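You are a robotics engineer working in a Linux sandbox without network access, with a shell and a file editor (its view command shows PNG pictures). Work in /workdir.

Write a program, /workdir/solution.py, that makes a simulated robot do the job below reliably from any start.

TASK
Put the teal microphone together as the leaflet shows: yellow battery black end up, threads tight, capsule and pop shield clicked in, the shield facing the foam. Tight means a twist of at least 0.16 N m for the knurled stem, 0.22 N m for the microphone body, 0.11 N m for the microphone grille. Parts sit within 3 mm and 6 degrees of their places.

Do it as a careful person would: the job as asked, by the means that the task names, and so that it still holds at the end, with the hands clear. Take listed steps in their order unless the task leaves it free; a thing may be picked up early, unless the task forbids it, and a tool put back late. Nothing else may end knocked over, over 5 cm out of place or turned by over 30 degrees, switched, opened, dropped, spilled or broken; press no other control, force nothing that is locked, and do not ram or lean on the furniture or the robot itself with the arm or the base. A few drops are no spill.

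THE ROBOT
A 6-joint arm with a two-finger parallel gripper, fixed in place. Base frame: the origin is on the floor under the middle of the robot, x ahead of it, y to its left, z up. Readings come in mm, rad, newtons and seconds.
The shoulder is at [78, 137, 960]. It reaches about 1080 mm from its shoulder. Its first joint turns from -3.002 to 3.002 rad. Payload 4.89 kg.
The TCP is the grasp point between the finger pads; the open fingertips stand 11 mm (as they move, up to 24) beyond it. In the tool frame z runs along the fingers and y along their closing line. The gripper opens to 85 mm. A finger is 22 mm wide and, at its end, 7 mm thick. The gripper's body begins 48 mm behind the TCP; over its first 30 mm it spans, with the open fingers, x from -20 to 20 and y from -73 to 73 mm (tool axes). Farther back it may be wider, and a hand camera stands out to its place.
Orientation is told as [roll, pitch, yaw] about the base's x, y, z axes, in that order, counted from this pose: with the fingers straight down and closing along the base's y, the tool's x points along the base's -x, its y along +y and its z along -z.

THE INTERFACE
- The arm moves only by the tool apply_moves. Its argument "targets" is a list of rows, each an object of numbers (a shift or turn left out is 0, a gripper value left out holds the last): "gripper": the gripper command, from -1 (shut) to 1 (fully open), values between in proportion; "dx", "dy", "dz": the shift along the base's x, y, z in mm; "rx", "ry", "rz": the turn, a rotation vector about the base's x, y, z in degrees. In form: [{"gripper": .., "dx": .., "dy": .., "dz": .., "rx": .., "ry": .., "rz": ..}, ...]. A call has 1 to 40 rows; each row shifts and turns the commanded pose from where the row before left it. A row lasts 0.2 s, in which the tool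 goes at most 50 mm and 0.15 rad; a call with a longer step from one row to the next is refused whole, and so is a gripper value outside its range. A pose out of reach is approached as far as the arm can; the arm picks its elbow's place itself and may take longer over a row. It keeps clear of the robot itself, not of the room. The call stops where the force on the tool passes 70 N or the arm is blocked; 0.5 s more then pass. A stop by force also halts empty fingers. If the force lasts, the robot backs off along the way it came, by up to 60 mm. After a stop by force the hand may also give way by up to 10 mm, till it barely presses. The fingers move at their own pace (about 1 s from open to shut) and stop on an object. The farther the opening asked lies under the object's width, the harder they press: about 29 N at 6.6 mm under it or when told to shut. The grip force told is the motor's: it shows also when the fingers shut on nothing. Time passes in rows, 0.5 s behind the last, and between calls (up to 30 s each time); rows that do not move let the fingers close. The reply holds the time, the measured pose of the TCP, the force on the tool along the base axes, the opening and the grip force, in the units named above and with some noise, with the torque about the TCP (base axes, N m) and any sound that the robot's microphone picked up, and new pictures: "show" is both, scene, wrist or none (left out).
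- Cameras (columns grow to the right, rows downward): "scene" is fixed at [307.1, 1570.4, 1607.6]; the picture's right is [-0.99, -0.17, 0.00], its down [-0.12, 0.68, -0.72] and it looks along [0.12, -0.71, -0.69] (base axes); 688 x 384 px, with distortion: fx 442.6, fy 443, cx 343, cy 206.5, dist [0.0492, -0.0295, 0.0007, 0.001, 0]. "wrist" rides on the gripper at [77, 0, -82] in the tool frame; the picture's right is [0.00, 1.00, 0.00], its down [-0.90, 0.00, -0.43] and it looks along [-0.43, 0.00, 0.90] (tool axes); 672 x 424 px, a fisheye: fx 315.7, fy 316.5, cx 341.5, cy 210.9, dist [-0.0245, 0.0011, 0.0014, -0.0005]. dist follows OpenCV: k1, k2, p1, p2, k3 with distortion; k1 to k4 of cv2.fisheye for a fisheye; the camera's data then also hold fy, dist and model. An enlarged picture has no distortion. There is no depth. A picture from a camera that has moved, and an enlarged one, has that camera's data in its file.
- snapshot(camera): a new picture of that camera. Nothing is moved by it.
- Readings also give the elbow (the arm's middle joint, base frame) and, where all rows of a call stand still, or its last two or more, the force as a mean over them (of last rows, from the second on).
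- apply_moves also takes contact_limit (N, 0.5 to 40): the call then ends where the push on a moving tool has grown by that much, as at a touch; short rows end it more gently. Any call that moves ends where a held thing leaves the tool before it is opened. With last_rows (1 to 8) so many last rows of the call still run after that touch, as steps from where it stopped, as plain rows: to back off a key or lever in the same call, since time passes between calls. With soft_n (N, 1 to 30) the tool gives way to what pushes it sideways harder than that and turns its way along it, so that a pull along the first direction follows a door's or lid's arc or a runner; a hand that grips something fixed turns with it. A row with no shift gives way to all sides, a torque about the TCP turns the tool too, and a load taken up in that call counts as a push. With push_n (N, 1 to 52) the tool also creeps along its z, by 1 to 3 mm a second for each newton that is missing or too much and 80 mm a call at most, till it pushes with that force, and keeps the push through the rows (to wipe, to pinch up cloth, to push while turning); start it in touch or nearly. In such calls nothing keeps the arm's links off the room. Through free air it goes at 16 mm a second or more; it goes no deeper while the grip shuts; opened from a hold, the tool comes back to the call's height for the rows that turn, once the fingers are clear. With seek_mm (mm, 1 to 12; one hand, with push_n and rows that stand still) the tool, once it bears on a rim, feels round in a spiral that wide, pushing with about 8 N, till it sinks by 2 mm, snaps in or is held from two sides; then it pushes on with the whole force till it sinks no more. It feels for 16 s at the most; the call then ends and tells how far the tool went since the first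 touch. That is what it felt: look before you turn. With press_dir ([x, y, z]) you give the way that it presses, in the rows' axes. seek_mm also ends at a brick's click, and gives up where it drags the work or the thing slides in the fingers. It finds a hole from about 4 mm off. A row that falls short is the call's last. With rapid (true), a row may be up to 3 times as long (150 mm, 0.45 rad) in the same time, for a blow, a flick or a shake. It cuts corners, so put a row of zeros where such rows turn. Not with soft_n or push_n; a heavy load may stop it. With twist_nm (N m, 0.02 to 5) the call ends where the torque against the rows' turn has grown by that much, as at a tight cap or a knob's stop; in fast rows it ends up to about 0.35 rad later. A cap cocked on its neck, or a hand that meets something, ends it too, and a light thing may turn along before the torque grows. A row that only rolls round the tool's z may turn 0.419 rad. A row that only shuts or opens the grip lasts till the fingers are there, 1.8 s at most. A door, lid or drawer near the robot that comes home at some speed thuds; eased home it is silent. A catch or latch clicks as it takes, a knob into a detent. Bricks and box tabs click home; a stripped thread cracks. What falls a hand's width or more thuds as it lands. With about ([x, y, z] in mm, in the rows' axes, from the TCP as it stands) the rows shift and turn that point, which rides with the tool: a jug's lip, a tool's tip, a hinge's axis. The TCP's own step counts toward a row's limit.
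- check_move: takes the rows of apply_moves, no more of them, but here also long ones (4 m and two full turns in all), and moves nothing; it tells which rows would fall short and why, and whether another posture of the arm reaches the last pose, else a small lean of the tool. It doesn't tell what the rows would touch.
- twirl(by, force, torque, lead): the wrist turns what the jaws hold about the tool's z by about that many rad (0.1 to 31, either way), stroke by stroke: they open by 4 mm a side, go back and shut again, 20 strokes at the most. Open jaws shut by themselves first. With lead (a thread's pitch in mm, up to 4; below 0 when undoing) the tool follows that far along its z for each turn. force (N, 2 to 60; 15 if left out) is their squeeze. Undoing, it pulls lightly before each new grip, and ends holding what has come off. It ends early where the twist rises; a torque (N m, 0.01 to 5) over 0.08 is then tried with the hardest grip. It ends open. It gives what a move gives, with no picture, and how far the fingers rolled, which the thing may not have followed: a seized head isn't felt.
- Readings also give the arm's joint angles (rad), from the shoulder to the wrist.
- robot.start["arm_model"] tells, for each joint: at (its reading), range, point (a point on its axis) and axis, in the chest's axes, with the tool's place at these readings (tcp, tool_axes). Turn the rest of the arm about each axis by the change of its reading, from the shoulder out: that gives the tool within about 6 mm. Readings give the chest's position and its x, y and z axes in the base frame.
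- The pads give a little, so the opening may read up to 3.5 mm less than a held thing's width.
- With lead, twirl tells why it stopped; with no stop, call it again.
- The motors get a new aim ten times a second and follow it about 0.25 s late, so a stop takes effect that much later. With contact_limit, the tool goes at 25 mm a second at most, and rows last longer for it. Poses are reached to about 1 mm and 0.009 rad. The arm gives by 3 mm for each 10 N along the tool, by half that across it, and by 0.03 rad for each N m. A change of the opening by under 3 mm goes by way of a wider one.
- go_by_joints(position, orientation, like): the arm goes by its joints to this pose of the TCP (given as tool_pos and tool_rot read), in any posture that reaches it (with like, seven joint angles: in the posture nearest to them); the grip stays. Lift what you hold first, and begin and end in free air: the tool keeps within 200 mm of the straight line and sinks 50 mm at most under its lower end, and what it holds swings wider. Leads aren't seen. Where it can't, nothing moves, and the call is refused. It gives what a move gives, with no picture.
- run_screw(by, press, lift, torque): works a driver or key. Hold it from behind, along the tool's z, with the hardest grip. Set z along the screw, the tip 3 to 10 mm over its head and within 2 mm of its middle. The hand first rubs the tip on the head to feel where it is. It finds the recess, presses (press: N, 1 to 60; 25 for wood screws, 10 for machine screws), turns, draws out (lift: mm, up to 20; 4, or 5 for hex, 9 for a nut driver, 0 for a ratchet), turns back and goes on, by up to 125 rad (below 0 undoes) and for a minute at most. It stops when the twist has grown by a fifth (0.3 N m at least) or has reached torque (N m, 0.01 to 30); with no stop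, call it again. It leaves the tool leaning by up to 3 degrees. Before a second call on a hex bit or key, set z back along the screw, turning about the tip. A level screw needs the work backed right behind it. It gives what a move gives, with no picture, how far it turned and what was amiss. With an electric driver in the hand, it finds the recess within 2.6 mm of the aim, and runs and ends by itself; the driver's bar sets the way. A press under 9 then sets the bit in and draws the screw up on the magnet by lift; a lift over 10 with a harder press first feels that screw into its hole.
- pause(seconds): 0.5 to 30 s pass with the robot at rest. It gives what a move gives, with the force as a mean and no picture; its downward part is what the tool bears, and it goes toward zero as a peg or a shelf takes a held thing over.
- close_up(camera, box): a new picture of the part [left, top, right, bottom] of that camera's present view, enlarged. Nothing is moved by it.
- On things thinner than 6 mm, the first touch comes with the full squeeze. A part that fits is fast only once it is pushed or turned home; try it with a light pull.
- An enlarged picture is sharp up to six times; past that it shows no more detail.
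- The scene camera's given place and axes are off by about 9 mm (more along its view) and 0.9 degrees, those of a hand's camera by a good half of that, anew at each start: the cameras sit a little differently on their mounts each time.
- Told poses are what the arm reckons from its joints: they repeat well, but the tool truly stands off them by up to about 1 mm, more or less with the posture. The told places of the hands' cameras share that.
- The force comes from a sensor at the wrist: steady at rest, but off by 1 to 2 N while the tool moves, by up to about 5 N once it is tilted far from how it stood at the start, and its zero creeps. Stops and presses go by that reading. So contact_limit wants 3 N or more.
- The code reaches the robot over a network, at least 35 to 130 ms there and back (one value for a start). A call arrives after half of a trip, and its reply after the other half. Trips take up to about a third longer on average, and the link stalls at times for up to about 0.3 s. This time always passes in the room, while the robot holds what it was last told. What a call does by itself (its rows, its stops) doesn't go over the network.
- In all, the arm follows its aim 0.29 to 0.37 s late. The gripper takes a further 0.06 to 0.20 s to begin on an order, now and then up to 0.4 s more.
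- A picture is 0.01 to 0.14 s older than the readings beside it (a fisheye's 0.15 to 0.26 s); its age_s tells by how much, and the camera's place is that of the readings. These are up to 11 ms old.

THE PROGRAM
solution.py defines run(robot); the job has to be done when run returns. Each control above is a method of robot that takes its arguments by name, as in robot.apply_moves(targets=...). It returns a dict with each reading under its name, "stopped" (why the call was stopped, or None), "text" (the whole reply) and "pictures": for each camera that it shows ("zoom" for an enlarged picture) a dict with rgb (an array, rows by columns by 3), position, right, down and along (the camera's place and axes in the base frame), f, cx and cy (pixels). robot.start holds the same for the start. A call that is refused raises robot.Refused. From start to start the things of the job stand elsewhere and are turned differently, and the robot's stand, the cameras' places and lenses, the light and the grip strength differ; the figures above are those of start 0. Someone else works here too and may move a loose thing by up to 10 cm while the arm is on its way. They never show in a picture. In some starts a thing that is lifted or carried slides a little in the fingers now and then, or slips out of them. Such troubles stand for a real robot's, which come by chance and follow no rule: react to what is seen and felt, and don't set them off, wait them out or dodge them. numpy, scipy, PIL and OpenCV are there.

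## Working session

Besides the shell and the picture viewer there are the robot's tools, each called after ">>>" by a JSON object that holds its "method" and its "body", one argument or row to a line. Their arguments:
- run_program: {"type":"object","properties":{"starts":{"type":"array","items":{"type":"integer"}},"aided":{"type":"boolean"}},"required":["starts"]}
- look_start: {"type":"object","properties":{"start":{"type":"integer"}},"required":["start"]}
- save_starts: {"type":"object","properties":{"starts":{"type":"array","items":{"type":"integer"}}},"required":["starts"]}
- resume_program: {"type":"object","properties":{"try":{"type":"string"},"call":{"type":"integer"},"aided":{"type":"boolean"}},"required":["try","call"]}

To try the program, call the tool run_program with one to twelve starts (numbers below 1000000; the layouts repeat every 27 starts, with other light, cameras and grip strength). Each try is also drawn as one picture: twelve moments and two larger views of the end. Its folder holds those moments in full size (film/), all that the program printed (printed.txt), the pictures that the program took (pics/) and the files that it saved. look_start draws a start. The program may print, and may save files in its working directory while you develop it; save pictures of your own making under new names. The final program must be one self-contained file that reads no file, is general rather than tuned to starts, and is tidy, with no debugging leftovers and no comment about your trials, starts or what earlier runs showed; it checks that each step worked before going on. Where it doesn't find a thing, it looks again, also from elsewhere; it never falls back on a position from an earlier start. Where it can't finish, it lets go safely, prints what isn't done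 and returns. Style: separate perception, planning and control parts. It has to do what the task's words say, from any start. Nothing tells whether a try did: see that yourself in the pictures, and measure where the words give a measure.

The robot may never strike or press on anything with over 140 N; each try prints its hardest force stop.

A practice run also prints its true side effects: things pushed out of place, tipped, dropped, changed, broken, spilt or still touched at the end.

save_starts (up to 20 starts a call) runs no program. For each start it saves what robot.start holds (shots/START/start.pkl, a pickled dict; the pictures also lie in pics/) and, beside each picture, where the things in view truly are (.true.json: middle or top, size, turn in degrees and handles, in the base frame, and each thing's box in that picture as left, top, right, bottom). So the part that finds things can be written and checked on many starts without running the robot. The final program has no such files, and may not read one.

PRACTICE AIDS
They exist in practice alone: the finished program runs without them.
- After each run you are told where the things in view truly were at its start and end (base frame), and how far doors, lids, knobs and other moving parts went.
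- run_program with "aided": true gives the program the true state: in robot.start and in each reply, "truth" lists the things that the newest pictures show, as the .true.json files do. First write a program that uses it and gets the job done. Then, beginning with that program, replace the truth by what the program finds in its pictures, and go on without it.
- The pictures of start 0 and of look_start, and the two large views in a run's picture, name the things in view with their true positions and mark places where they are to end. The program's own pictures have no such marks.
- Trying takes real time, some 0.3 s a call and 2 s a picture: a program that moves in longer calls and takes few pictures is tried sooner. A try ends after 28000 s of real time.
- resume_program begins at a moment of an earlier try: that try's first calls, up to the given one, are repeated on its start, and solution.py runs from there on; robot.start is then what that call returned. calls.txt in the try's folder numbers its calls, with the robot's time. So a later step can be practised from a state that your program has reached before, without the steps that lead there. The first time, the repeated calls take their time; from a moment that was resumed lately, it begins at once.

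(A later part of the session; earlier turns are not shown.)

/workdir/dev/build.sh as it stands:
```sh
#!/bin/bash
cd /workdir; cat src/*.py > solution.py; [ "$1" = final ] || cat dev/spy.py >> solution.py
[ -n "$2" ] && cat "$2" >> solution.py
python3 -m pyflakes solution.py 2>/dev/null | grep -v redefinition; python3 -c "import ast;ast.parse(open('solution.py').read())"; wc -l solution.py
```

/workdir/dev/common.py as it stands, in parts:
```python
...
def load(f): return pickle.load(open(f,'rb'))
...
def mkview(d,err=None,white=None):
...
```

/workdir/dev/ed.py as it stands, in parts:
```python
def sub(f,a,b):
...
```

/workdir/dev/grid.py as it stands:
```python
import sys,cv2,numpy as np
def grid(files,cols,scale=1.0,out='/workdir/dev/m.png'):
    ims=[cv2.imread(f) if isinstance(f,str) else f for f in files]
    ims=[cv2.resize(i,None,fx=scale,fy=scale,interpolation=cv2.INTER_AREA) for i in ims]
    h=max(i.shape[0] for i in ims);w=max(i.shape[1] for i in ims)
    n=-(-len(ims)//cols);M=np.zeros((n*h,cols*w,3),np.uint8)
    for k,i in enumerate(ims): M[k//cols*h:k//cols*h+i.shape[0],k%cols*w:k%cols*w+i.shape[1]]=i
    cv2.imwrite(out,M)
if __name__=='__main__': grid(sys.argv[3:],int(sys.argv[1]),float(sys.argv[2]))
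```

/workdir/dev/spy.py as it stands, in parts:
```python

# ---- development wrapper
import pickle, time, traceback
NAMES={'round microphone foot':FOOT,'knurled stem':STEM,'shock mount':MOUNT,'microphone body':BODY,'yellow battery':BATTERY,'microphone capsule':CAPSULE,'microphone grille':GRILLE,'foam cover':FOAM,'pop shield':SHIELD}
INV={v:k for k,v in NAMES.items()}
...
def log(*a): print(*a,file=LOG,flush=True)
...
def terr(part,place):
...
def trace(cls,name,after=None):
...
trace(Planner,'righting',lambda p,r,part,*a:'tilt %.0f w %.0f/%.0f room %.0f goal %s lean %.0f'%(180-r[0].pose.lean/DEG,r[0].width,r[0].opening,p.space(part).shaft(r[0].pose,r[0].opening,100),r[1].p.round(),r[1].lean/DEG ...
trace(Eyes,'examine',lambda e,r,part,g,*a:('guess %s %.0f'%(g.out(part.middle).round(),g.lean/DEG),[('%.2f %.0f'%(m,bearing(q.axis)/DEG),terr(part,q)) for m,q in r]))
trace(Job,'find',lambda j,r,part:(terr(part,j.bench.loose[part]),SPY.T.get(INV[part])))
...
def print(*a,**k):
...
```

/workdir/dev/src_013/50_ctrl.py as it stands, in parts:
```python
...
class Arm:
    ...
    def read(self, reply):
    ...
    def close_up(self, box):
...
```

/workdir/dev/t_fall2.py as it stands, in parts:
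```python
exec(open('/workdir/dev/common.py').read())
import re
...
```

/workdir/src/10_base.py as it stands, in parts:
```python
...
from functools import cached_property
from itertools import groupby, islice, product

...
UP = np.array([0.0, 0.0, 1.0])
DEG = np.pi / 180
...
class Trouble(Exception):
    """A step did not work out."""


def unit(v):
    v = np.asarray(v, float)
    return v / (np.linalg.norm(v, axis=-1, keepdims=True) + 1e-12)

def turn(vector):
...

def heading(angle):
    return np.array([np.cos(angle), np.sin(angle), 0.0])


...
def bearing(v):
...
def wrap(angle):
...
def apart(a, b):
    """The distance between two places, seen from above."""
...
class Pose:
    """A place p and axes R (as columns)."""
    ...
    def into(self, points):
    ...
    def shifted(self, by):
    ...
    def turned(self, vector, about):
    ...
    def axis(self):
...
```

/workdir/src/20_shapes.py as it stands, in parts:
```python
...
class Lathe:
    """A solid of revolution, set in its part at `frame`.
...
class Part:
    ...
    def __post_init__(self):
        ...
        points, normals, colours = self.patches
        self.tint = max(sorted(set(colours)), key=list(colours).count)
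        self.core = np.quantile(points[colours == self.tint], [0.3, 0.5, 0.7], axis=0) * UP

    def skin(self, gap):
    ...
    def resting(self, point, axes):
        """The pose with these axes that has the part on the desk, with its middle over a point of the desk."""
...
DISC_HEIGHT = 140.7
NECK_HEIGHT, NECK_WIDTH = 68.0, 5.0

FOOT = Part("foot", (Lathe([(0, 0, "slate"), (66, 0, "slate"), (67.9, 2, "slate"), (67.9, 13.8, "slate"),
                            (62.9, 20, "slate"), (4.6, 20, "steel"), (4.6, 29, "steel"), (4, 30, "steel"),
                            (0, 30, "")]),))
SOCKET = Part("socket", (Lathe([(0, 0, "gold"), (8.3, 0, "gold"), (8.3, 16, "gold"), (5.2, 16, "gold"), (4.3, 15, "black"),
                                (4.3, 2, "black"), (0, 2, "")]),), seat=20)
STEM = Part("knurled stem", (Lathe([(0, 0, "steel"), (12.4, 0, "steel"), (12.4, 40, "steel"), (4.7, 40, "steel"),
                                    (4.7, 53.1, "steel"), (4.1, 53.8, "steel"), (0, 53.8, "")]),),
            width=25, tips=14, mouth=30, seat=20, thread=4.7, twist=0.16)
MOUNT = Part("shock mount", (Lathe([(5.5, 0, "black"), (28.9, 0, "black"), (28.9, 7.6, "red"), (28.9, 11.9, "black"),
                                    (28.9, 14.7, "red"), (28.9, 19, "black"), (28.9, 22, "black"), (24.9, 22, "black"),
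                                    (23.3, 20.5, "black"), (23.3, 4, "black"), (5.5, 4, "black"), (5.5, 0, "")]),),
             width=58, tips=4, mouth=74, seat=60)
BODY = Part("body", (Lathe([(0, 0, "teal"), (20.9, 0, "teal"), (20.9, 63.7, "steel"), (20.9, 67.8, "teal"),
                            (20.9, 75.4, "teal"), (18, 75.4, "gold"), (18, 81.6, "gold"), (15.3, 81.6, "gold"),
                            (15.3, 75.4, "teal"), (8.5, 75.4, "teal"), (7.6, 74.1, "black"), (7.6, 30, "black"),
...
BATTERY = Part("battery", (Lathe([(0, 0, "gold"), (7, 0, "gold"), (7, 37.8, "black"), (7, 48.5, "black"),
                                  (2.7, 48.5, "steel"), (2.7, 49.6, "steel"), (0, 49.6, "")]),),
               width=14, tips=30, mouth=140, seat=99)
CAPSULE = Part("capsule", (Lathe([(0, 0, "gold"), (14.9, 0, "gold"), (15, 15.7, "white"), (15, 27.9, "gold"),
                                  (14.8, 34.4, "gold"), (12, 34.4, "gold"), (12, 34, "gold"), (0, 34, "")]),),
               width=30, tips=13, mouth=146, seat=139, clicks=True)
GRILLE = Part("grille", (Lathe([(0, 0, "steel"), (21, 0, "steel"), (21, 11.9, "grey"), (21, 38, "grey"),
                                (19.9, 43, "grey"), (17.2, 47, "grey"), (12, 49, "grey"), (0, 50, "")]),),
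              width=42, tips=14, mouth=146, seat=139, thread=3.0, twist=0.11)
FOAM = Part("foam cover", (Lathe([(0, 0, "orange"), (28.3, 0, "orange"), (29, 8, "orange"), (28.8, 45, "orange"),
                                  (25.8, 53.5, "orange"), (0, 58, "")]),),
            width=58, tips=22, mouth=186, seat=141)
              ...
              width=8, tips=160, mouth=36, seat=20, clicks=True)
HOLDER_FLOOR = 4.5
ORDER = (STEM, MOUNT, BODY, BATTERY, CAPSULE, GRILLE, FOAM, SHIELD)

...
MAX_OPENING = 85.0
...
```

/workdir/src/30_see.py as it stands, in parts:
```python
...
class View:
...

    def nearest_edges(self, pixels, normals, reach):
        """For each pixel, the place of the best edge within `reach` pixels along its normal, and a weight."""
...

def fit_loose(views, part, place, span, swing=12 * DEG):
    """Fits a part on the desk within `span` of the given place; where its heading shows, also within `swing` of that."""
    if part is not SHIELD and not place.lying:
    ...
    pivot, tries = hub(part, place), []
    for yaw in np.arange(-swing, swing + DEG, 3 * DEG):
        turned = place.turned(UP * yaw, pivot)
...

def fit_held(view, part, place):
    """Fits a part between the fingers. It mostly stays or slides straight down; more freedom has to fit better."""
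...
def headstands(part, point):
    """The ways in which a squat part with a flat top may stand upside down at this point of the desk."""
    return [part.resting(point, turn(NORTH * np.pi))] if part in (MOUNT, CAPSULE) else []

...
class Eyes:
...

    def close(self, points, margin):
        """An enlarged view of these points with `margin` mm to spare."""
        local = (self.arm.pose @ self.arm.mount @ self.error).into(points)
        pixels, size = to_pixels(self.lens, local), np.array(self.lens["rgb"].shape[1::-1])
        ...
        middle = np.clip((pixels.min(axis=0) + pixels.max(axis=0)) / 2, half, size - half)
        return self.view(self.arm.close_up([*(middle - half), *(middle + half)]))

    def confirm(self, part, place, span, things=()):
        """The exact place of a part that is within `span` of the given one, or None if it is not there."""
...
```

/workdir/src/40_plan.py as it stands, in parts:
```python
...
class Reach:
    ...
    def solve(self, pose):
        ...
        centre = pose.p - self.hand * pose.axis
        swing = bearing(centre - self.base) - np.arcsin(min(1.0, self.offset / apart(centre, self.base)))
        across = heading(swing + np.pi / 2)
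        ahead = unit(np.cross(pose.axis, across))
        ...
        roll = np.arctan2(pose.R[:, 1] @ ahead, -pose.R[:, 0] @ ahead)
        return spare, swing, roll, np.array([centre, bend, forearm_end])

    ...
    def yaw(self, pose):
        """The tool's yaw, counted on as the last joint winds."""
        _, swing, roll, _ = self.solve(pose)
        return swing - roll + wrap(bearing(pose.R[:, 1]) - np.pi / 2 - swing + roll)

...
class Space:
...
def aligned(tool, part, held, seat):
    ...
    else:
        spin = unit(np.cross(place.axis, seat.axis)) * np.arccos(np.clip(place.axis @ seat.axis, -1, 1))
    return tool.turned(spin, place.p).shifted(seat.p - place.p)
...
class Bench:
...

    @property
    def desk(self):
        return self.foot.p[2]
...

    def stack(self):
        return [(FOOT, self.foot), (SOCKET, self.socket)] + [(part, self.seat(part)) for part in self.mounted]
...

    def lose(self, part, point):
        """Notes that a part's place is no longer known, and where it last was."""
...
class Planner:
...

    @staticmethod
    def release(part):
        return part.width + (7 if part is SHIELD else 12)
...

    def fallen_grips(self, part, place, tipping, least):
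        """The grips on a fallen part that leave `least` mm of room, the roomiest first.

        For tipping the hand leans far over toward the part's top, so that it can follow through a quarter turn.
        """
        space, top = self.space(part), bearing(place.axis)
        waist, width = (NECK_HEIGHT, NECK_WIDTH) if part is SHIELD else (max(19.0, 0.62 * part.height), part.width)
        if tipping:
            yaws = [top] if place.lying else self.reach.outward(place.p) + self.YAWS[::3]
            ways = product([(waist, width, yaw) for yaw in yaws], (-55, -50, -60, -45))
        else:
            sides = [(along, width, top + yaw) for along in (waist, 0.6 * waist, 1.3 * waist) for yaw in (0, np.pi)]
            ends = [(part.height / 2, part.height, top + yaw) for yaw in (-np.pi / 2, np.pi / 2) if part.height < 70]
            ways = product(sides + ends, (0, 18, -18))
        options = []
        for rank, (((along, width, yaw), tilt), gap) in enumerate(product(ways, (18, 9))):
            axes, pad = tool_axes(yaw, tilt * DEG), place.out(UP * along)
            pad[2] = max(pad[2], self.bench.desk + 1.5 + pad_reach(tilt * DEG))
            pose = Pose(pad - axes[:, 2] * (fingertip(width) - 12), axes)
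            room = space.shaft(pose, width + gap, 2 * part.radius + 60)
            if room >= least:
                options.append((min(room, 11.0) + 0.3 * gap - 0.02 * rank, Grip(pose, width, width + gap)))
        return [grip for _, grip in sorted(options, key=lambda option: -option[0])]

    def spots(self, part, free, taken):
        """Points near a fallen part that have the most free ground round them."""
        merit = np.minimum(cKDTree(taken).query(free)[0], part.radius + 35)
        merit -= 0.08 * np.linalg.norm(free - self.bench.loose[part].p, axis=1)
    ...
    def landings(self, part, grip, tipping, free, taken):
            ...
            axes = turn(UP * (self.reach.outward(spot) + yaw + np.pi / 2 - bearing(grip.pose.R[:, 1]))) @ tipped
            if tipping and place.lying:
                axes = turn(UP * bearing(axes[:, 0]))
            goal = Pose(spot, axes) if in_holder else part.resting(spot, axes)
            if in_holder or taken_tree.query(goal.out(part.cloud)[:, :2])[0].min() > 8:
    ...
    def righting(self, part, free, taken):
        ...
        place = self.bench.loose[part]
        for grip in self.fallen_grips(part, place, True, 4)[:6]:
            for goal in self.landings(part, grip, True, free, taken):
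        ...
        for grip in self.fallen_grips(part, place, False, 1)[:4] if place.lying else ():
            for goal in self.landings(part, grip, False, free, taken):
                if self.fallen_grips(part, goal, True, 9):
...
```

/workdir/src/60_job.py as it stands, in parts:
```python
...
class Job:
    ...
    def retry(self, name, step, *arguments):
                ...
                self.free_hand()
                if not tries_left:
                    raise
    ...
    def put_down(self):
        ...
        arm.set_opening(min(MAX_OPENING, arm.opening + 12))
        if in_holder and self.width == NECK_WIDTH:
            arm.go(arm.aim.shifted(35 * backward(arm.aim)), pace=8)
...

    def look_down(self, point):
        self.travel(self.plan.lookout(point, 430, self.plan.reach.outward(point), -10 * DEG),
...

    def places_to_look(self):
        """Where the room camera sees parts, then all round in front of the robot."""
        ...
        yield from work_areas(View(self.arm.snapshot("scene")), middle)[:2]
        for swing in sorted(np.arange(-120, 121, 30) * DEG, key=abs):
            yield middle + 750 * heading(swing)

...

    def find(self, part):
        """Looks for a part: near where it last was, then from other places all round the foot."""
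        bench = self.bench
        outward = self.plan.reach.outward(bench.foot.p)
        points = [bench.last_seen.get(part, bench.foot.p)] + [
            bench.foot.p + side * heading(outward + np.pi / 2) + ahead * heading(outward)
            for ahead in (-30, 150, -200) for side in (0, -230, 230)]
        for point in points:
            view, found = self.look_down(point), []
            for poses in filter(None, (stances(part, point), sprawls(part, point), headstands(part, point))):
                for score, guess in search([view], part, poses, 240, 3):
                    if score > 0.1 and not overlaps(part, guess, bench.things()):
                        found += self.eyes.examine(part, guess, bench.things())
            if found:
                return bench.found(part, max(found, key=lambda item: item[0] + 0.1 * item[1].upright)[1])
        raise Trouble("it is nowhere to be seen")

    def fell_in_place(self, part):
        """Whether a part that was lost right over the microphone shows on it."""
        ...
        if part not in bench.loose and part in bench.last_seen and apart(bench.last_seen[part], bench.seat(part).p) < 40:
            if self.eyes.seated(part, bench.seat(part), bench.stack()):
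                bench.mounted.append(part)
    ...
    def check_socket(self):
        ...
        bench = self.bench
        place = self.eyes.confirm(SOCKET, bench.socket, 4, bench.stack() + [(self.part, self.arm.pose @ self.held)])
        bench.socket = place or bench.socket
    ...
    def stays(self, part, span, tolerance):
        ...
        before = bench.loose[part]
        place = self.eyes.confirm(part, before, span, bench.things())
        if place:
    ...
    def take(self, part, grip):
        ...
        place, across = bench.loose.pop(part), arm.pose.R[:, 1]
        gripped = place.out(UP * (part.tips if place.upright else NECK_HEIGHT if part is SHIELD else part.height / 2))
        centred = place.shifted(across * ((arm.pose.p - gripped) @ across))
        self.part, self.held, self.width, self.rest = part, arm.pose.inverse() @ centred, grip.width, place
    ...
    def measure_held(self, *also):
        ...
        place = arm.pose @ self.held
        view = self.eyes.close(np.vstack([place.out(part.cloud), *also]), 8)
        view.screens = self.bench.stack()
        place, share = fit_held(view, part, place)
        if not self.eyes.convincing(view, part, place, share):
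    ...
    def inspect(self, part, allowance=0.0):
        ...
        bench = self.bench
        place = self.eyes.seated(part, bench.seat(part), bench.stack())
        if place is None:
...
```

View /tmp/a.png

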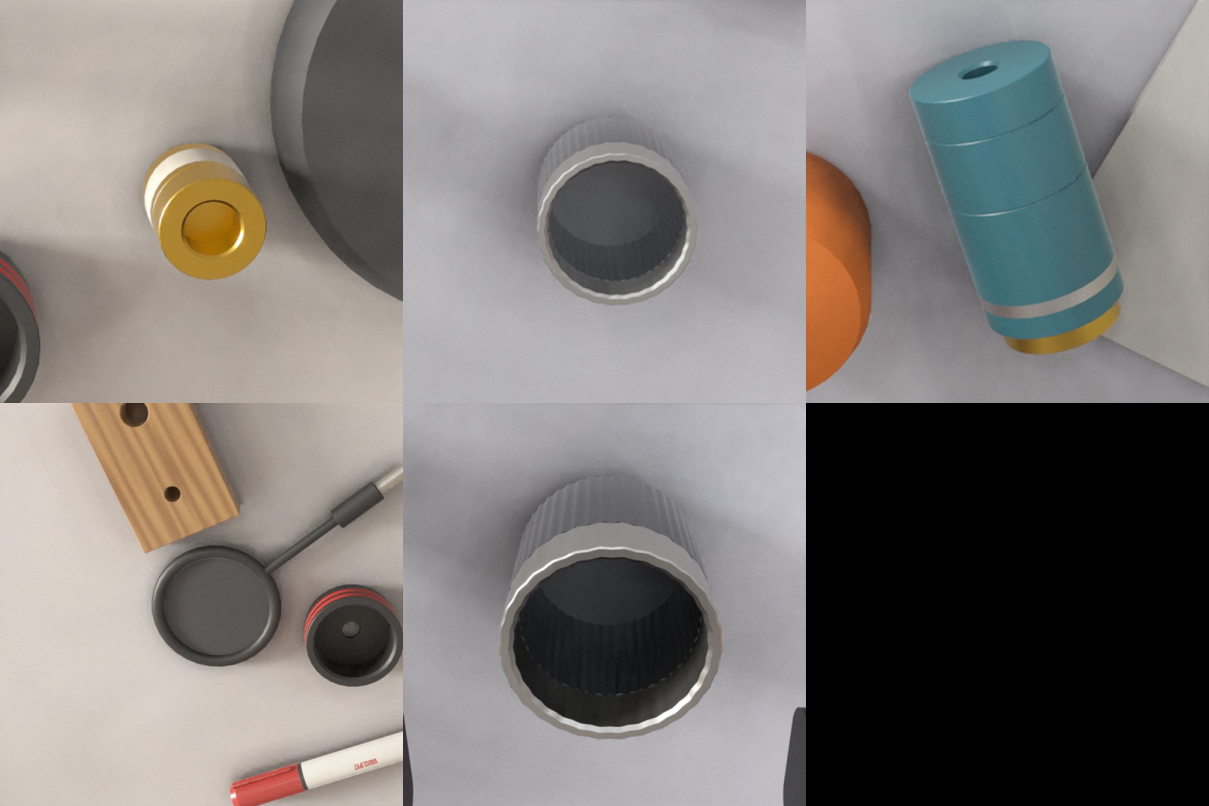

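```bash
cd /workdir; cat > /tmp/e3.py <<'E'
exec(open('/workdir/dev/ed.py').read())
sub('10_base.py','''    """A step did not work out."""
''','''    """A step did not work out."""


class Missing(Trouble):
    """A thing was looked for everywhere in vain."""
''')
sub('10_base.py','''def heading(angle):''','''def swing(a, b):
    """The shortest turn, as a rotation vector, from one direction to another."""
    return unit(np.cross(a, b)) * np.arccos(np.clip(a @ b, -1, 1))


def heading(angle):''')
between('10_base.py','''    @property
    def lean''','''    @property
    def upright''','')
sub('20_shapes.py','''        self.tint = max(sorted(set(colours)), key=list(colours).count)
        self.core = np.quantile(points[colours == self.tint], [0.3, 0.5, 0.7], axis=0) * UP
''','''        outside = list(colours[((points - UP) * normals).sum(axis=1) > 0])
        self.tint = max(sorted(set(outside)), key=outside.count)
        self.core = np.quantile(points[colours == self.tint], [0.3, 0.5, 0.7], axis=0) * UP
''')
sub('20_shapes.py','''(Lathe([(0, 0, "teal"), (20.9, 0, "teal"), (20.9, 63.7, "steel"), (20.9, 67.8, "teal"),
                            (20.9, 75.4, "teal"),''','''(Lathe([(0, 10, "teal"), (4.8, 10, "teal"), (4.8, 0, "teal"), (20.9, 0, "teal"),
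                            (20.9, 63.7, "steel"), (20.9, 67.8, "teal"),
                            (20.9, 75.4, "teal"),''')
sub('20_shapes.py','''(Lathe([(0, 0, "gold"), (14.9, 0, "gold"), (15, 15.7, "white"), (15, 27.9, "gold"),
''','''(Lathe([(0, 8, "gold"), (7.5, 8, "gold"), (7.5, 0, "gold"), (14.9, 0, "gold"),
                                  (15, 15.7, "white"), (15, 27.9, "gold"),
''')
sub('20_shapes.py','''(Lathe([(0, 0, "steel"), (21, 0, "steel"), (21, 11.9, "grey"), (21, 38, "grey"),
''','''(Lathe([(0, 46, "slate"), (18.5, 41, "slate"), (18.5, 0, "steel"), (21, 0, "steel"),
                                (21, 11.9, "grey"), (21, 38, "grey"),
''')
sub('20_shapes.py','''(Lathe([(0, 0, "orange"), (28.3, 0, "orange"), (29, 8, "orange"), (28.8, 45, "orange"),
''','''(Lathe([(0, 48, "orange"), (21.5, 48, "orange"), (21.5, 0, "orange"), (28.3, 0, "orange"),
                                  (29, 8, "orange"), (28.8, 45, "orange"),
''')
sub('20_shapes.py','NECK_HEIGHT, NECK_WIDTH = 68.0, 5.0\n','')
sub('30_see.py','''    """The ways in which a squat part with a flat top may stand upside down at this point of the desk."""
    return [part.resting(point, turn(NORTH * np.pi))] if part in (MOUNT, CAPSULE) else []''',
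'''    """The ways in which a part with a broad top may stand upside down at this point of the desk."""
    return [] if part in (STEM, BATTERY, SHIELD) else [part.resting(point, turn(NORTH * np.pi))]''')
sub('30_see.py','''def fit_held(view''','''def fit_roughly(view, part, guess):
    """Fits a guess to one view. The part may rest on something, and a lying part may point any way."""
    ray, fits = unit(view.camera.p - hub(part, guess)), []
    for lift in (0, 20):
        place = fit_loose([view], part, guess.shifted(lift * ray), 7, (90 if guess.lying else 12) * DEG)[0]
        fits.append(fit_pose([view], part, place, [3 * EAST, 3 * NORTH, 8 * ray], 0.05 * np.eye(3) if guess.lying else (),
                             hub(part, place), (3, 2, 1, 0.7)))
    return max(fits, key=lambda fit: fit[1])


def fit_in_depth(views, part, place):
    """Takes a fit to the first view on to both views, which show how high the part rests and how it slants."""
    pivot, tries = hub(part, place), []
    ray = unit(views[0].camera.p - pivot)
    for slant in np.arange(-0.4, 0.41, 0.05) if place.lying else (0,):
        slanted = place.turned(slant * unit(np.cross(ray, place.axis)), pivot)
        shift, support = best_shift(views, part, slanted, np.outer(np.arange(-24, 25), ray))
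        tries.append((support - 0.1 * abs(slant), slanted.shifted(shift)))
    return fit_pose(views, part, max(tries, key=lambda item: item[0])[1], 3 * np.eye(3),
                    0.06 * np.eye(3) if place.lying or part is SHIELD else (), pivot, (4, 3, 2, 1, 0.7))


def fit_held(view''')
sub('30_see.py','''    def nearest_edges(self''','''    def merit(self, part, place):
        """From 0 to 1, how well a part at this place explains the edges and colours that show there."""
        return float(self.evidence(part, place, np.zeros((1, 3)))[0][0])

    def nearest_edges(self''')
between('30_see.py','    def close(self','        local = (self','''    def close(self, points, margin, screens=()):
        """An enlarged view of these points with `margin` mm to spare; `screens` are things that may stand in front."""
''')
sub('30_see.py','''        return self.view(self.arm.close_up([*(middle - half), *(middle + half)]))
''','''        view = self.view(self.arm.close_up([*(middle - half), *(middle + half)]))
        view.screens = list(screens)
        return view
''')
between('30_see.py','    def confirm(self','''    @staticmethod
    def convincing''','''    def confirm(self, part, place, span, screens):
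        """The exact place of a part that is within `span` of the given one, or None if it is not there."""
        view = self.close(place.out(part.cloud), span + 5, screens)
        place, share = fit_loose([view], part, place, span)
        return place if self.convincing(view, part, place, share) else None

    def glimpses(self, part, point, things):
        """The likeliest places of a part, standing or fallen, near a point of the desk, each with a view of it."""
        wide, found = self.wide(), []
        for poses in filter(None, (stances(part, point), sprawls(part, point), headstands(part, point))):
            for score, guess in search([wide], part, poses, 240):
                if score < 0.1 or overlaps(part, guess, [thing for thing in things if thing[0] not in (FOOT, SOCKET)]):
                    continue
                guesses = [guess, guess.turned(UP * np.pi, hub(part, guess))] if guess.lying else [guess]
                view = self.close(np.vstack([place.out(part.cloud) for place in guesses]), 12, things)
                for place, share in (fit_roughly(view, part, place) for place in guesses):
                    if self.convincing(view, part, place, share):
                        found.append((share + view.merit(part, place), view, place))
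        return [(view, place) for _, view, place in sorted(found, key=lambda item: -item[0])[:5]]

    def best_glimpse(self, part, glimpses, desk):
        """Checks glimpses from the present, other side; gives the part's place if one of them holds up."""
        best, most = None, 1.2
        for first, place in glimpses:
            views = [first, self.close(place.out(part.cloud), 22, first.screens)]
            place, share = fit_in_depth(views, part, place)
            merit = share + np.mean([view.merit(part, place) for view in views]) + 0.04 * place.upright
            gap = place.out(part.cloud)[:, 2].min() - desk
            if merit > most and gap > -4:
                best, most = place.shifted(-UP * gap * (gap < 3 and part is not SHIELD)), merit
        return best

    def seated(self, part, seat, screens):
        """Where a part sits on the microphone, or None if it does not show there."""
        view = self.close(seat.out(part.cloud), 15, screens)
        place, share = fit_seated(view, part, seat)
        return place if self.convincing(view, part, place, share) else None

''')
# ---- planning
sub('40_plan.py','unit(np.cross(place.axis, seat.axis)) * np.arccos(np.clip(place.axis @ seat.axis, -1, 1))','swing(place.axis, seat.axis)')
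sub('40_plan.py','''        swing = bearing(centre - self.base) - np.arcsin(min(1.0, self.offset / apart(centre, self.base)))
        across = heading(swing + np.pi / 2)''','''        slew = bearing(centre - self.base) - np.arcsin(min(1.0, self.offset / apart(centre, self.base)))
        across = heading(slew + np.pi / 2)''')
sub('40_plan.py','return spare, swing, roll,','return spare, slew, roll,')
sub('40_plan.py','''        _, swing, roll, _ = self.solve(pose)
        return swing - roll + wrap(bearing(pose.R[:, 1]) - np.pi / 2 - swing + roll)''','''        _, slew, roll, _ = self.solve(pose)
        return slew - roll + wrap(bearing(pose.R[:, 1]) - np.pi / 2 - slew + roll)''')
sub('30_see.py','span, swing=12 * DEG):','span, sweep=12 * DEG):')
sub('30_see.py','also within `swing` of that','also within `sweep` of that')
sub('30_see.py','np.arange(-swing, swing + DEG, 3 * DEG)','np.arange(-sweep, sweep + DEG, 3 * DEG)')
sub('60_job.py','''for swing in sorted(np.arange(-120, 121, 30) * DEG, key=abs):
            yield middle + 750 * heading(swing)''','''for angle in sorted(np.arange(-120, 121, 30) * DEG, key=abs):
            yield middle + 750 * heading(angle)''')
between('40_plan.py','    def stack(self)','    def lose(','''    def stack(self, without=None):
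        return [(FOOT, self.foot), (SOCKET, self.socket)] + [
            (part, self.seat(part)) for part in self.mounted if part is not without]

    def things(self, without=None):
        return self.stack(without) + [(part, place) for part, place in self.loose.items() if part is not without]

''')
between('40_plan.py','    def fallen_grips(self','    def spots(','''    def fallen_grips(self, part, place, tipping, least):
        """The grips on a fallen part that leave `least` mm of room, the best first.

        For tipping the hand leans far over toward the part's top, so that it can follow through a quarter turn.
        """
        space, top, options = self.space(part), bearing(place.axis), []
        holds = SHIELD_HOLDS if part is SHIELD else [(max(19.0, k * part.height), part.width) for k in (0.62, 0.4, 0.25)]
        yaws = np.array([top, top + np.pi]) if place.lying else self.reach.outward(place.p) + self.YAWS[::3]
        if tipping:
            ways = product(holds[:1], yaws[:1] if place.lying else yaws, (-55, -50, -60, -45))
        elif place.lying:
            ends = [(part.height / 2, part.height)] if part.height < 70 else []
            ways = chain(product(holds, yaws, (0, -18, 18, -35, 35, -50)), product(ends, yaws + np.pi / 2, (0, -18, 18)))
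        else:
            ways = product([(min(20.0, part.height / 2), part.width)], yaws, (0, -18, 18))
        for ((along, width), yaw, tilt), gap in product(ways, (18, 9)):
            axes, pad = tool_axes(yaw, tilt * DEG), place.out(UP * along)
            below = pad[2] - (6 if part is SHIELD else part.radius) if place.lying else place.p[2] - part.height
            pad[2] = max(pad[2], max(self.bench.desk + 1.5, below + 2) + pad_reach(tilt * DEG))
            pose = Pose(pad - axes[:, 2] * (fingertip(width) - 12), axes)
            room = space.shaft(pose, width + gap, 2 * part.radius + 60)
            if room >= least:
                odd = abs(tilt + 55 * tipping) / 20 + abs(along - holds[0][0]) / 15
                options.append((min(room, 11.0) + 0.3 * gap - odd, Grip(pose, width, width + gap)))
        return [grip for _, grip in sorted(options, key=lambda option: -option[0])]

''')
between('40_plan.py','''            if tipping and place.lying:
                axes''','''            goal = Pose(spot''','''            straight = np.round(axes[2, 2]) * UP if abs(axes[2, 2]) > 0.7 else heading(bearing(axes[:, 2]))
            axes = turn(swing(axes[:, 2], straight)) @ axes
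''')
between('40_plan.py','''        for grip in self.fallen_grips(part, place, True, 4)''','''            for goal in self.landings(part, grip, False''','''        slants = 0.1 < abs(place.axis[2]) < 0.9
        for grip in [] if slants else self.fallen_grips(part, place, True, 4)[:6]:
            for goal in self.landings(part, grip, True, free, taken):
                return grip, goal
        for grip in self.fallen_grips(part, place, False, 1)[:4]:
''')
sub('20_shapes.py','HOLDER_FLOOR = 4.5\n','SHIELD_HOLDS = ((68, 5), (86, 5), (34, 12.4), (9, 8))       # heights on the stalk, and its widths there\nHOLDER_FLOOR = 4.5\n')
sub('10_base.py','import groupby,','import chain, groupby,')
# ---- job
sub('60_job.py','''                if not tries_left:''','''                if not tries_left or isinstance(trouble, Missing):''')
sub('60_job.py','if in_holder and self.width == NECK_WIDTH:','if in_holder and arm.pose.p[2] < self.bench.desk + DISC_HEIGHT:')
sub('60_job.py','''        gripped = place.out(UP * (part.tips if place.upright else NECK_HEIGHT if part is SHIELD else part.height / 2))
''','''        gripped = place.out(UP * place.into(arm.pose.out(UP * (fingertip(grip.width) - 12)))[2])
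''')
between('60_job.py','    def find(self','    def fell_in_place','''    def find(self, part):
        """Looks for a part from two sides: near where it last was, then all round the foot."""
        bench = self.bench
        out = heading(self.plan.reach.outward(bench.foot.p))
        along, last = np.cross(UP, out), bench.last_seen.get(part, bench.foot.p)
        points = [last, last, last - 120 * out, last + 120 * out] + [
            bench.foot.p + side * along + ahead * out for ahead in (-80, 120) for side in (0, -230, 230)]
        for point, side in zip(points, cycle((170, -170))):
            self.hover(point + side * along)
            glimpses = self.eyes.glimpses(part, point, bench.things(part))
            if glimpses:
                self.hover(np.r_[hub(part, glimpses[0][1])[:2], bench.desk] - side * along)
                if place := self.eyes.best_glimpse(part, glimpses, bench.desk):
                    return bench.found(part, place)
        raise Missing("it is nowhere to be seen")

''')
sub('10_base.py','import chain, groupby,','import chain, cycle, groupby,')
between('60_job.py','    def look_down(self','    def places_to_look','''    def hover(self, point):
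        self.travel(self.plan.lookout(point, 430, self.plan.reach.outward(point), -10 * DEG), MAX_OPENING)

    def look_down(self, point):
        self.hover(point)
        return self.eyes.wide()

''')
sub('60_job.py','''            if self.eyes.seated(part, bench.seat(part), bench.stack()):''','''            if self.eyes.seated(part, bench.seat(part), bench.stack(part)):''')
sub('60_job.py','''        place = self.eyes.confirm(SOCKET, bench.socket, 4, bench.stack() + [(self.part, self.arm.pose @ self.held)])''',
'''        screens = [(part, place) for part, place in bench.stack() if part is not SOCKET]
        place = self.eyes.confirm(SOCKET, bench.socket, 4, screens + [(self.part, self.arm.pose @ self.held)])''')
sub('60_job.py','self.eyes.confirm(part, before, span, bench.things())','self.eyes.confirm(part, before, span, bench.things(part))')
sub('60_job.py','''*also]), 8)
        view.screens = self.bench.stack()
''','''*also]), 8, self.bench.stack())
''')
s=open('/workdir/src/60_job.py').read().replace('place = self.eyes.seated(part, bench.seat(part), bench.stack())','place = self.eyes.seated(part, bench.seat(part), bench.stack(part))'); open('/workdir/src/60_job.py','w').write(s)
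s=open('/workdir/dev/spy.py').read()
s=s.replace("# ---- development wrapper\n","# ---- development wrapper\nPose.lean=property(lambda s:float(np.arccos(np.clip(s.R[2,2],-1,1))))\n")
i=s.index("trace(Eyes,'examine'"); j=s.index('\n',i)
s=s[:i]+'''trace(Eyes,'glimpses',lambda e,r,part,*a:''.join('\\n      g %.2f %s'%(v.merit(part,q),terr(part,q)) for v,q in r))
_fd=fit_in_depth
def fit_in_depth(views,part,place):
    q,s=_fd(views,part,place); log('      d share %.2f merits %.2f %.2f %s'%(s,*[v.merit(part,q) for v in views],terr(part,q))); return q,s'''+s[j:]
open('/workdir/dev/spy.py','w').write(s)
open('/workdir/dev/common.py','a').write("Pose.lean=property(lambda s:float(np.arccos(np.clip(s.R[2,2],-1,1))))\n")
E
python3 /tmp/e3.py; OMP_NUM_THREADS=1 python3 dev/t_fall2.py; OMP_NUM_THREADS=1 python3 -c "
exec(open('/workdir/dev/common.py').read())
for p in ORDER+(FOOT,): print(p.name,p.tint,p.core[:,2].round(),len(p.patches[0]),len(p.cloud),p.height,round(p.radius,1))"; grep -n "\.lean" src/*
```

```text
014_start6 True 0 []
014_start6 False 32 [340, 340]
014_start10 True 0 []
014_start10 False 2 [67, 67]
014_start11 True 0 []
014_start11 False 0 []
knurled stem steel [11. 24. 33.] 248 184 53.8 12.4
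shock mount black [ 4.  4. 13.] 250 469 22.0 28.9
body teal [12. 36. 52.] 252 656 81.6 20.9
battery gold [ 8. 17. 27.] 251 99 49.6 7.0
capsule gold [ 6. 10. 31.] 252 206 34.4 15.0
grille grey [25. 35. 40.] 254 537 50.0 21.0
foam cover orange [14. 31. 43.] 251 833 57.9 29.0
pop shield black [115. 133. 149.] 264 554 180.3 39.6
foot slate [ 0.  8. 20.] 256 1437 30.0 67.9
```

```bash
cd /workdir; cat >> dev/t_fall2.py <<'E'
sp=pl.space(part)
for along,w in SHIELD_HOLDS:
    axes=tool_axes(bearing(place.axis)+np.pi,0); pad=place.out(UP*along); pad[2]=b.desk+13.5; pose=Pose(pad-axes[:,2]*12,axes)
    print(along,[ (round(sp.clearance(q,w+9),1), pl.reach.solve(q)[0].round(), pl.reach.solve(q)[2].round(2)) for q in (pose,pose.turned(UP*np.pi,pad),pose.shifted(UP*139))])
E
OMP_NUM_THREADS=1 python3 dev/t_fall2.py | tail -4
```

```text
68 [(-1.0, np.float64(-0.0), np.float64(-1.75)), (-1.0, np.float64(-0.0), np.float64(1.39)), (-1.0, np.float64(-23.0), np.float64(-1.75))]
86 [(-1.0, np.float64(-1.0), np.float64(-1.77)), (-1.0, np.float64(-1.0), np.float64(1.37)), (-1.0, np.float64(-24.0), np.float64(-1.77))]
34 [(-1.0, np.float64(0.0), np.float64(-1.71)), (-1.0, np.float64(0.0), np.float64(1.43)), (-1.0, np.float64(-23.0), np.float64(-1.71))]
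9 [(-1.0, np.float64(-0.0), np.float64(-1.69)), (-1.0, np.float64(-0.0), np.float64(1.46)), (-1.0, np.float64(-23.0), np.float64(-1.69))]
```

```bash
cd /workdir; (cat dev/drop.py; echo "DROPS=(SHIELD,GRILLE,BATTERY,CAPSULE,MOUNT,BODY,STEM); TILT=1; Job.run=_only") > /tmp/d.py; dev/build.sh dev /tmp/d.py; cat > dev/t_gl.py <<'E'
exec(open('/workdir/dev/common.py').read())
# offline smoke test of the two-view fit on saved pictures
R='/workdir/runs/014_start6/'
V=[mkview(d,Pose(*d['err']),d['white']) for d in (load(R+'p281.pkl'),load(R+'p284.pkl'))]
for g in (headstands(CAPSULE,np.array([697,568,760.]))[0],Pose(np.array([697,568,760.]))):
    t=time.time(); p,s=fit_roughly(V[0],CAPSULE,g); q,s2=fit_in_depth(V,CAPSULE,p); print(p.p.round(1),s,q.p.round(1),s2,[v.merit(CAPSULE,q) for v in V],time.time()-t)
d=load('/workdir/runs/014_start10/p319.pkl'); v=mkview(d,Pose(*d['err']),d['white'])
for g in (headstands(GRILLE,np.array([505,683,760.]))[0],Pose(np.array([505,683,760.]))):
    p,s=fit_roughly(v,GRILLE,g); print(p.p.round(1),s,v.merit(GRILLE,p))
d=load('/workdir/runs/014_start10/p317.pkl'); v=mkview(d,Pose(*d['err']),d['white']); print(d['tag'],[(round(s,2),p.p.round()) for s,p in search([v],GRILLE,headstands(GRILLE,np.array([559,724,760.])),240)])
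for run,pt,ns in (('014_start9',(719,447,760.),range(385,440)),('014_start10',(721,627,760.),range(395,420))):
  for n in ns:
    f=f'/workdir/runs/{run}/p{n}.pkl'
    if not os.path.exists(f): continue
    d=load(f)
    if d['tag']!='close_up': continue
    v=mkview(d,Pose(*d['err']),d['white'])
    if v.lens['f']>1500 or not v.shows(np.array([pt]))[0]: continue
    m=search([v],SHIELD,sprawls(SHIELD,np.array(pt)),60,1)
    for sc,g in m:
        for gg in (g,g.turned(UP*np.pi,hub(SHIELD,g))):
            t=time.time(); p,s=fit_roughly(v,SHIELD,gg); print(run,n,round(sc,2),p.out(SHIELD.middle).round(),round(p.lean/DEG),round(s,2),round(v.merit(SHIELD,p),2),round(time.time()-t,1))
    break
E
OMP_NUM_THREADS=1 python3 dev/t_gl.py
```

```text
1969 solution.py
[696.8 568.3 795. ] 0.9043478260869565 [696.8 568.1 795.3] 0.690631808278867 [0.6727834136213483, 0.5050091110389382] 0.1245734691619873
[697.2 569.4 758.3] 0.5905797101449275 [697.3 569.7 760. ] 0.42391304347826086 [0.2229832593558997, 0.4478434228079535] 0.13303279876708984
[506.8 684.  806.3] 0.9366515837104072 0.7313165912876247
[506.6 683.5 769.3] 0.905982905982906 0.3552159525577638Traceback (most recent call last):
  File "/workdir/dev/t_gl.py", line 10, in <module>
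    d=load('/workdir/runs/014_start10/p317.pkl'); v=mkview(d,Pose(*d['err']),d['white']); print(d['tag'],[(round(s,2),p.p.round()) for s,p in search([v],GRILLE,headstands(GRILLE,np.array([559,724,760.])),240)])
  File "<string>", line 8, in load
FileNotFoundError: [Errno 2] No such file or directory: '/workdir/runs/014_start10/p317.pkl'
```

```bash
cd /workdir; sed -i '/p317.pkl/d' dev/t_gl.py; OMP_NUM_THREADS=1 python3 dev/t_gl.py | tail -n +5
```

```text
014_start9 385 0.3 [724. 447. 762.] 94 0.49 0.52 0.9
014_start9 385 0.3 [807. 433. 763.] 89 0.27 0.21 0.8
014_start10 398 0.53 [723. 628. 766.] 88 0.56 0.73 0.9
014_start10 398 0.53 [822. 590. 770.] 95 0.51 0.39 0.8
```

>>> {"method": "run_program", "body": {
  "starts": [0,1,2,3,5],
  "aided": true
}}

```text
start 0: the program ran to its end; ended at 1339 s after 734 calls; force stops 0; side effects: none; picture: runs/015_start0/film.png
truly, at the start (base frame, mm): round microphone foot middle [482.0, 604.0, 778.0], turned -50.0 degrees; shock mount middle [571.0, 710.0, 771.0], turned -146.0 degrees; yellow battery middle [641.0, 395.0, 785.0], turned 2.0 degrees; foam cover middle [360.0, 765.0, 789.0], turned 146.0 degrees; knurled stem middle [629.0, 641.0, 787.0], turned 12.0 degrees; microphone body middle [304.0, 704.0, 801.0], turned 100.0 degrees; microphone capsule middle [591.0, 442.0, 777.0], turned -72.0 degrees; microphone grille middle [437.0, 807.0, 785.0], turned -150.0 degrees; pop shield middle [733.0, 474.0, 855.0], turned 30.0 degrees
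truly, at the end (base frame, mm): round microphone foot middle [482.0, 604.0, 778.0], turned -50.0 degrees; shock mount middle [561.0, 716.0, 771.0], turned -151.0 degrees; yellow battery middle [726.0, 365.0, 785.0], turned 18.0 degrees; foam cover middle [360.0, 765.0, 789.0], turned 146.0 degrees; knurled stem middle [589.0, 517.0, 787.0], turned -49.0 degrees; microphone body middle [301.0, 786.0, 782.0], turned 165.0 degrees; microphone capsule middle [556.0, 420.0, 777.0], turned 14.0 degrees; microphone grille middle [462.0, 735.0, 785.0], turned 177.0 degrees; pop shield middle [737.0, 478.0, 854.0], turned 36.0 degrees
truly, parts that move: racing game case lid turns from 0 (shut) to 115 (open) degrees: 115 at the start, 115 to 115 on the way, 115 at the end; puzzle game case lid turns from 0 (shut) to 115 (open) degrees: 108 at the start, 108 to 108 on the way, 108 at the end
pop shield: it slipped out of the fingers
pop shield: there is no room to take it
pop shield: there is no room to take it
pop shield: there is no room to take it
pop shield: there is no room to take it
FAILED pop shield
grille: it slipped out of the fingers
battery: it slipped out of the fingers
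capsule: it slipped out of the fingers
shock mount: it slipped out of the fingers
body: it slipped out of the fingers
body: there is no room to stand it up
body: there is no room to stand it up
body: there is no room to stand it up
body: there is no room to stand it up
FAILED body
knurled stem: it slipped out of the fingers
The microphone is assembled.
clock 1339 calls 734 cpu 464 rss 625

start 1: the program ran to its end; ended at 903 s after 476 calls; force stops 0; side effects: none; picture: runs/015_start1/film.png
truly, at the start (base frame, mm): round microphone foot middle [458.0, 613.0, 778.0], turned -161.0 degrees; shock mount middle [513.0, 410.0, 771.0], turned -128.0 degrees; yellow battery middle [695.0, 424.0, 785.0], turned -156.0 degrees; foam cover middle [298.0, 788.0, 789.0], turned -51.0 degrees; knurled stem middle [219.0, 721.0, 787.0], turned -63.0 degrees; microphone body middle [273.0, 687.0, 801.0], turned -76.0 degrees; microphone capsule middle [672.0, 545.0, 777.0], turned 100.0 degrees; microphone grille middle [373.0, 718.0, 785.0], turned -41.0 degrees; pop shield middle [625.0, 480.0, 855.0], turned 52.0 degrees
truly, at the end (base frame, mm): round microphone foot middle [458.0, 613.0, 778.0], turned -161.0 degrees; shock mount middle [513.0, 410.0, 771.0], turned -128.0 degrees; yellow battery middle [681.0, 381.0, 785.0], turned 19.0 degrees; foam cover middle [277.0, 801.0, 789.0], turned -58.0 degrees; knurled stem middle [219.0, 721.0, 787.0], turned -63.0 degrees; microphone body middle [273.0, 687.0, 801.0], turned -76.0 degrees; microphone capsule middle [676.0, 531.0, 777.0], turned 96.0 degrees; microphone grille middle [351.0, 722.0, 785.0], turned 100.0 degrees; pop shield middle [617.0, 489.0, 854.0], turned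 -139.0 degrees; marker pen middle [718.0, 576.0, 769.0], turned -37.0 degrees; wooden parts holder middle [606.0, 462.0, 770.0], turned -38.0 degrees; usb stick middle [608.0, 693.0, 764.0], turned -25.0 degrees; battery charger middle [785.0, 728.0, 773.0], turned -45.0 degrees; white rechargeable battery middle [693.0, 783.0, 770.0], turned -36.0 degrees; gamepad charging plate middle [926.0, 544.0, 766.0], turned -45.0 degrees; white rechargeable battery middle [676.0, 818.0, 770.0], turned -59.0 degrees
truly, parts that move: racing game case lid turns from 0 (shut) to 115 (open) degrees: 115 at the start, 115 to 115 on the way, 115 at the end; puzzle game case lid turns from 0 (shut) to 115 (open) degrees: 108 at the start, 108 to 108 on the way, 108 at the end
pop shield: it slipped out of the fingers
grille: it slipped out of the fingers
battery: it slipped out of the fingers
capsule: it slipped out of the fingers
capsule: there is no free way for the hand
capsule: there is no free way for the hand
capsule: there is no free way for the hand
capsule: there is no free way for the hand
FAILED capsule
shock mount: there is no free way for the hand
shock mount: there is no free way for the hand
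shock mount: there is no free way for the hand
shock mount: there is no free way for the hand
shock mount: there is no free way for the hand
FAILED shock mount
body: there is no free way for the hand
body: there is no free way for the hand
body: there is no free way for the hand
body: there is no free way for the hand
body: there is no free way for the hand
FAILED body
knurled stem: there is no free way for the hand
knurled stem: there is no free way for the hand
knurled stem: there is no free way for the hand
knurled stem: there is no free way for the hand
knurled stem: there is no free way for the hand
FAILED knurled stem
The microphone is assembled.
clock 903 calls 476 cpu 313 rss 556

start 2: the program ran to its end; ended at 1275 s after 697 calls; force stops 0; side effects: none; picture: runs/015_start2/film.png
truly, at the start (base frame, mm): round microphone foot middle [400.0, 684.0, 778.0], turned 158.0 degrees; shock mount middle [518.0, 588.0, 771.0], turned -45.0 degrees; yellow battery middle [563.0, 635.0, 785.0], turned -175.0 degrees; foam cover middle [332.0, 842.0, 789.0], turned -46.0 degrees; knurled stem middle [182.0, 760.0, 787.0], turned 53.0 degrees; microphone body middle [231.0, 833.0, 801.0], turned -109.0 degrees; microphone capsule middle [636.0, 497.0, 777.0], turned -141.0 degrees; microphone grille middle [243.0, 738.0, 785.0], turned -98.0 degrees; pop shield middle [530.0, 457.0, 855.0], turned 30.0 degrees
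truly, at the end (base frame, mm): round microphone foot middle [400.0, 684.0, 778.0], turned 158.0 degrees; shock mount middle [504.0, 580.0, 771.0], turned -41.0 degrees; yellow battery middle [609.0, 594.0, 785.0], turned 47.0 degrees; foam cover middle [343.0, 862.0, 789.0], turned -29.0 degrees; knurled stem middle [181.0, 771.0, 787.0], turned 63.0 degrees; microphone body middle [238.0, 697.0, 801.0], turned 71.0 degrees; microphone capsule middle [636.0, 456.0, 777.0], turned 27.0 degrees; microphone grille middle [488.0, 859.0, 785.0], turned -110.0 degrees; pop shield middle [706.0, 182.0, 787.0], turned 30.0 degrees; wooden parts holder middle [507.0, 448.0, 770.0], turned -60.0 degrees; usb stick middle [537.0, 764.0, 764.0], turned -25.0 degrees
truly, parts that move: racing game case lid turns from 0 (shut) to 115 (open) degrees: 115 at the start, 115 to 115 on the way, 115 at the end; puzzle game case lid turns from 0 (shut) to 115 (open) degrees: 108 at the start, 108 to 108 on the way, 108 at the end
pop shield: it slipped out of the fingers
pop shield: it is nowhere to be seen
FAILED pop shield
grille: it slipped out of the fingers
battery: it slipped out of the fingers
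battery: the hand did not get there: None
capsule: it slipped out of the fingers
shock mount: it slipped out of the fingers
body: it slipped out of the fingers
knurled stem: it slipped out of the fingers
The microphone is assembled.
clock 1275 calls 697 cpu 487 rss 604

start 3: the program ran to its end; ended at 1466 s after 820 calls; force stops 0; side effects: marker was pushed out of place; picture: runs/015_start3/film.png
truly, at the start (base frame, mm): round microphone foot middle [521.0, 685.0, 778.0], turned -131.0 degrees; shock mount middle [442.0, 531.0, 771.0], turned 50.0 degrees; yellow battery middle [566.0, 425.0, 785.0], turned -129.0 degrees; foam cover middle [273.0, 779.0, 789.0], turned -157.0 degrees; knurled stem middle [540.0, 508.0, 787.0], turned -54.0 degrees; microphone body middle [351.0, 725.0, 801.0], turned 156.0 degrees; microphone capsule middle [399.0, 652.0, 777.0], turned 159.0 degrees; microphone grille middle [423.0, 817.0, 785.0], turned -41.0 degrees; pop shield middle [674.0, 547.0, 855.0], turned 72.0 degrees
truly, at the end (base frame, mm): round microphone foot middle [564.0, 603.0, 778.0], turned -134.0 degrees; shock mount middle [434.0, 519.0, 771.0], turned 69.0 degrees; yellow battery middle [554.0, 434.0, 785.0], turned -105.0 degrees; foam cover middle [273.0, 779.0, 789.0], turned -157.0 degrees; knurled stem middle [655.0, 345.0, 787.0], turned 98.0 degrees; microphone body middle [381.0, 783.0, 801.0], turned -11.0 degrees; microphone capsule middle [395.0, 616.0, 777.0], turned -128.0 degrees; microphone grille middle [485.0, 720.0, 785.0], turned -132.0 degrees; pop shield middle [742.0, 767.0, 789.0], turned -160.0 degrees; wooden parts holder middle [663.0, 524.0, 770.0], turned -18.0 degrees; marker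 pen middle [721.0, 652.0, 770.0], turned -36.0 degrees; usb stick middle [615.0, 762.0, 764.0], turned -21.0 degrees
truly, parts that move: racing game case lid turns from 0 (shut) to 115 (open) degrees: 115 at the start, 115 to 115 on the way, 115 at the end; puzzle game case lid turns from 0 (shut) to 115 (open) degrees: 108 at the start, 108 to 108 on the way, 108 at the end
looking round: the foot does not show where it was
pop shield: it slipped out of the fingers
pop shield: it is nowhere to be seen
FAILED pop shield
grille: it slipped out of the fingers
battery: it slipped out of the fingers
capsule: it slipped out of the fingers
shock mount: it slipped out of the fingers
body: it slipped out of the fingers
knurled stem: it slipped out of the fingers
The microphone is assembled.
clock 1466 calls 820 cpu 589 rss 547

start 5: the program ran to its end; ended at 1483 s after 756 calls; force stops 0; side effects: none; picture: runs/015_start5/film.png
truly, at the start (base frame, mm): round microphone foot middle [484.0, 619.0, 778.0], turned 65.0 degrees; shock mount middle [573.0, 492.0, 771.0], turned 36.0 degrees; yellow battery middle [709.0, 393.0, 785.0], turned 82.0 degrees; foam cover middle [346.0, 696.0, 789.0], turned -66.0 degrees; knurled stem middle [319.0, 596.0, 787.0], turned 73.0 degrees; microphone body middle [385.0, 537.0, 801.0], turned -58.0 degrees; microphone capsule middle [826.0, 373.0, 777.0], turned 68.0 degrees; microphone grille middle [418.0, 740.0, 785.0], turned -60.0 degrees; pop shield middle [701.0, 484.0, 855.0], turned 50.0 degrees
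truly, at the end (base frame, mm): round microphone foot middle [481.0, 562.0, 778.0], turned 64.0 degrees; shock mount middle [569.0, 500.0, 771.0], turned 29.0 degrees; yellow battery middle [712.0, 395.0, 785.0], turned 99.0 degrees; foam cover middle [299.0, 769.0, 789.0], turned -77.0 degrees; knurled stem middle [327.0, 594.0, 787.0], turned 50.0 degrees; microphone body middle [546.0, 702.0, 801.0], turned -96.0 degrees; microphone capsule middle [826.0, 379.0, 777.0], turned 69.0 degrees; microphone grille middle [431.0, 718.0, 785.0], turned -111.0 degrees; pop shield middle [704.0, 467.0, 793.0], turned 56.0 degrees; wooden parts holder middle [682.0, 467.0, 770.0], turned -40.0 degrees; usb stick middle [643.0, 658.0, 764.0], turned -25.0 degrees
truly, parts that move: racing game case lid turns from 0 (shut) to 115 (open) degrees: 115 at the start, 115 to 115 on the way, 115 at the end; puzzle game case lid turns from 0 (shut) to 115 (open) degrees: 108 at the start, 108 to 108 on the way, 108 at the end
looking round: the foot does not show where it was
pop shield: it slipped out of the fingers
pop shield: it is nowhere to be seen
FAILED pop shield
grille: it slipped out of the fingers
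battery: it slipped out of the fingers
capsule: it slipped out of the fingers
shock mount: it slipped out of the fingers
body: it slipped out of the fingers
knurled stem: it slipped out of the fingers
The microphone is assembled.
clock 1482 calls 756 cpu 636 rss 646
```

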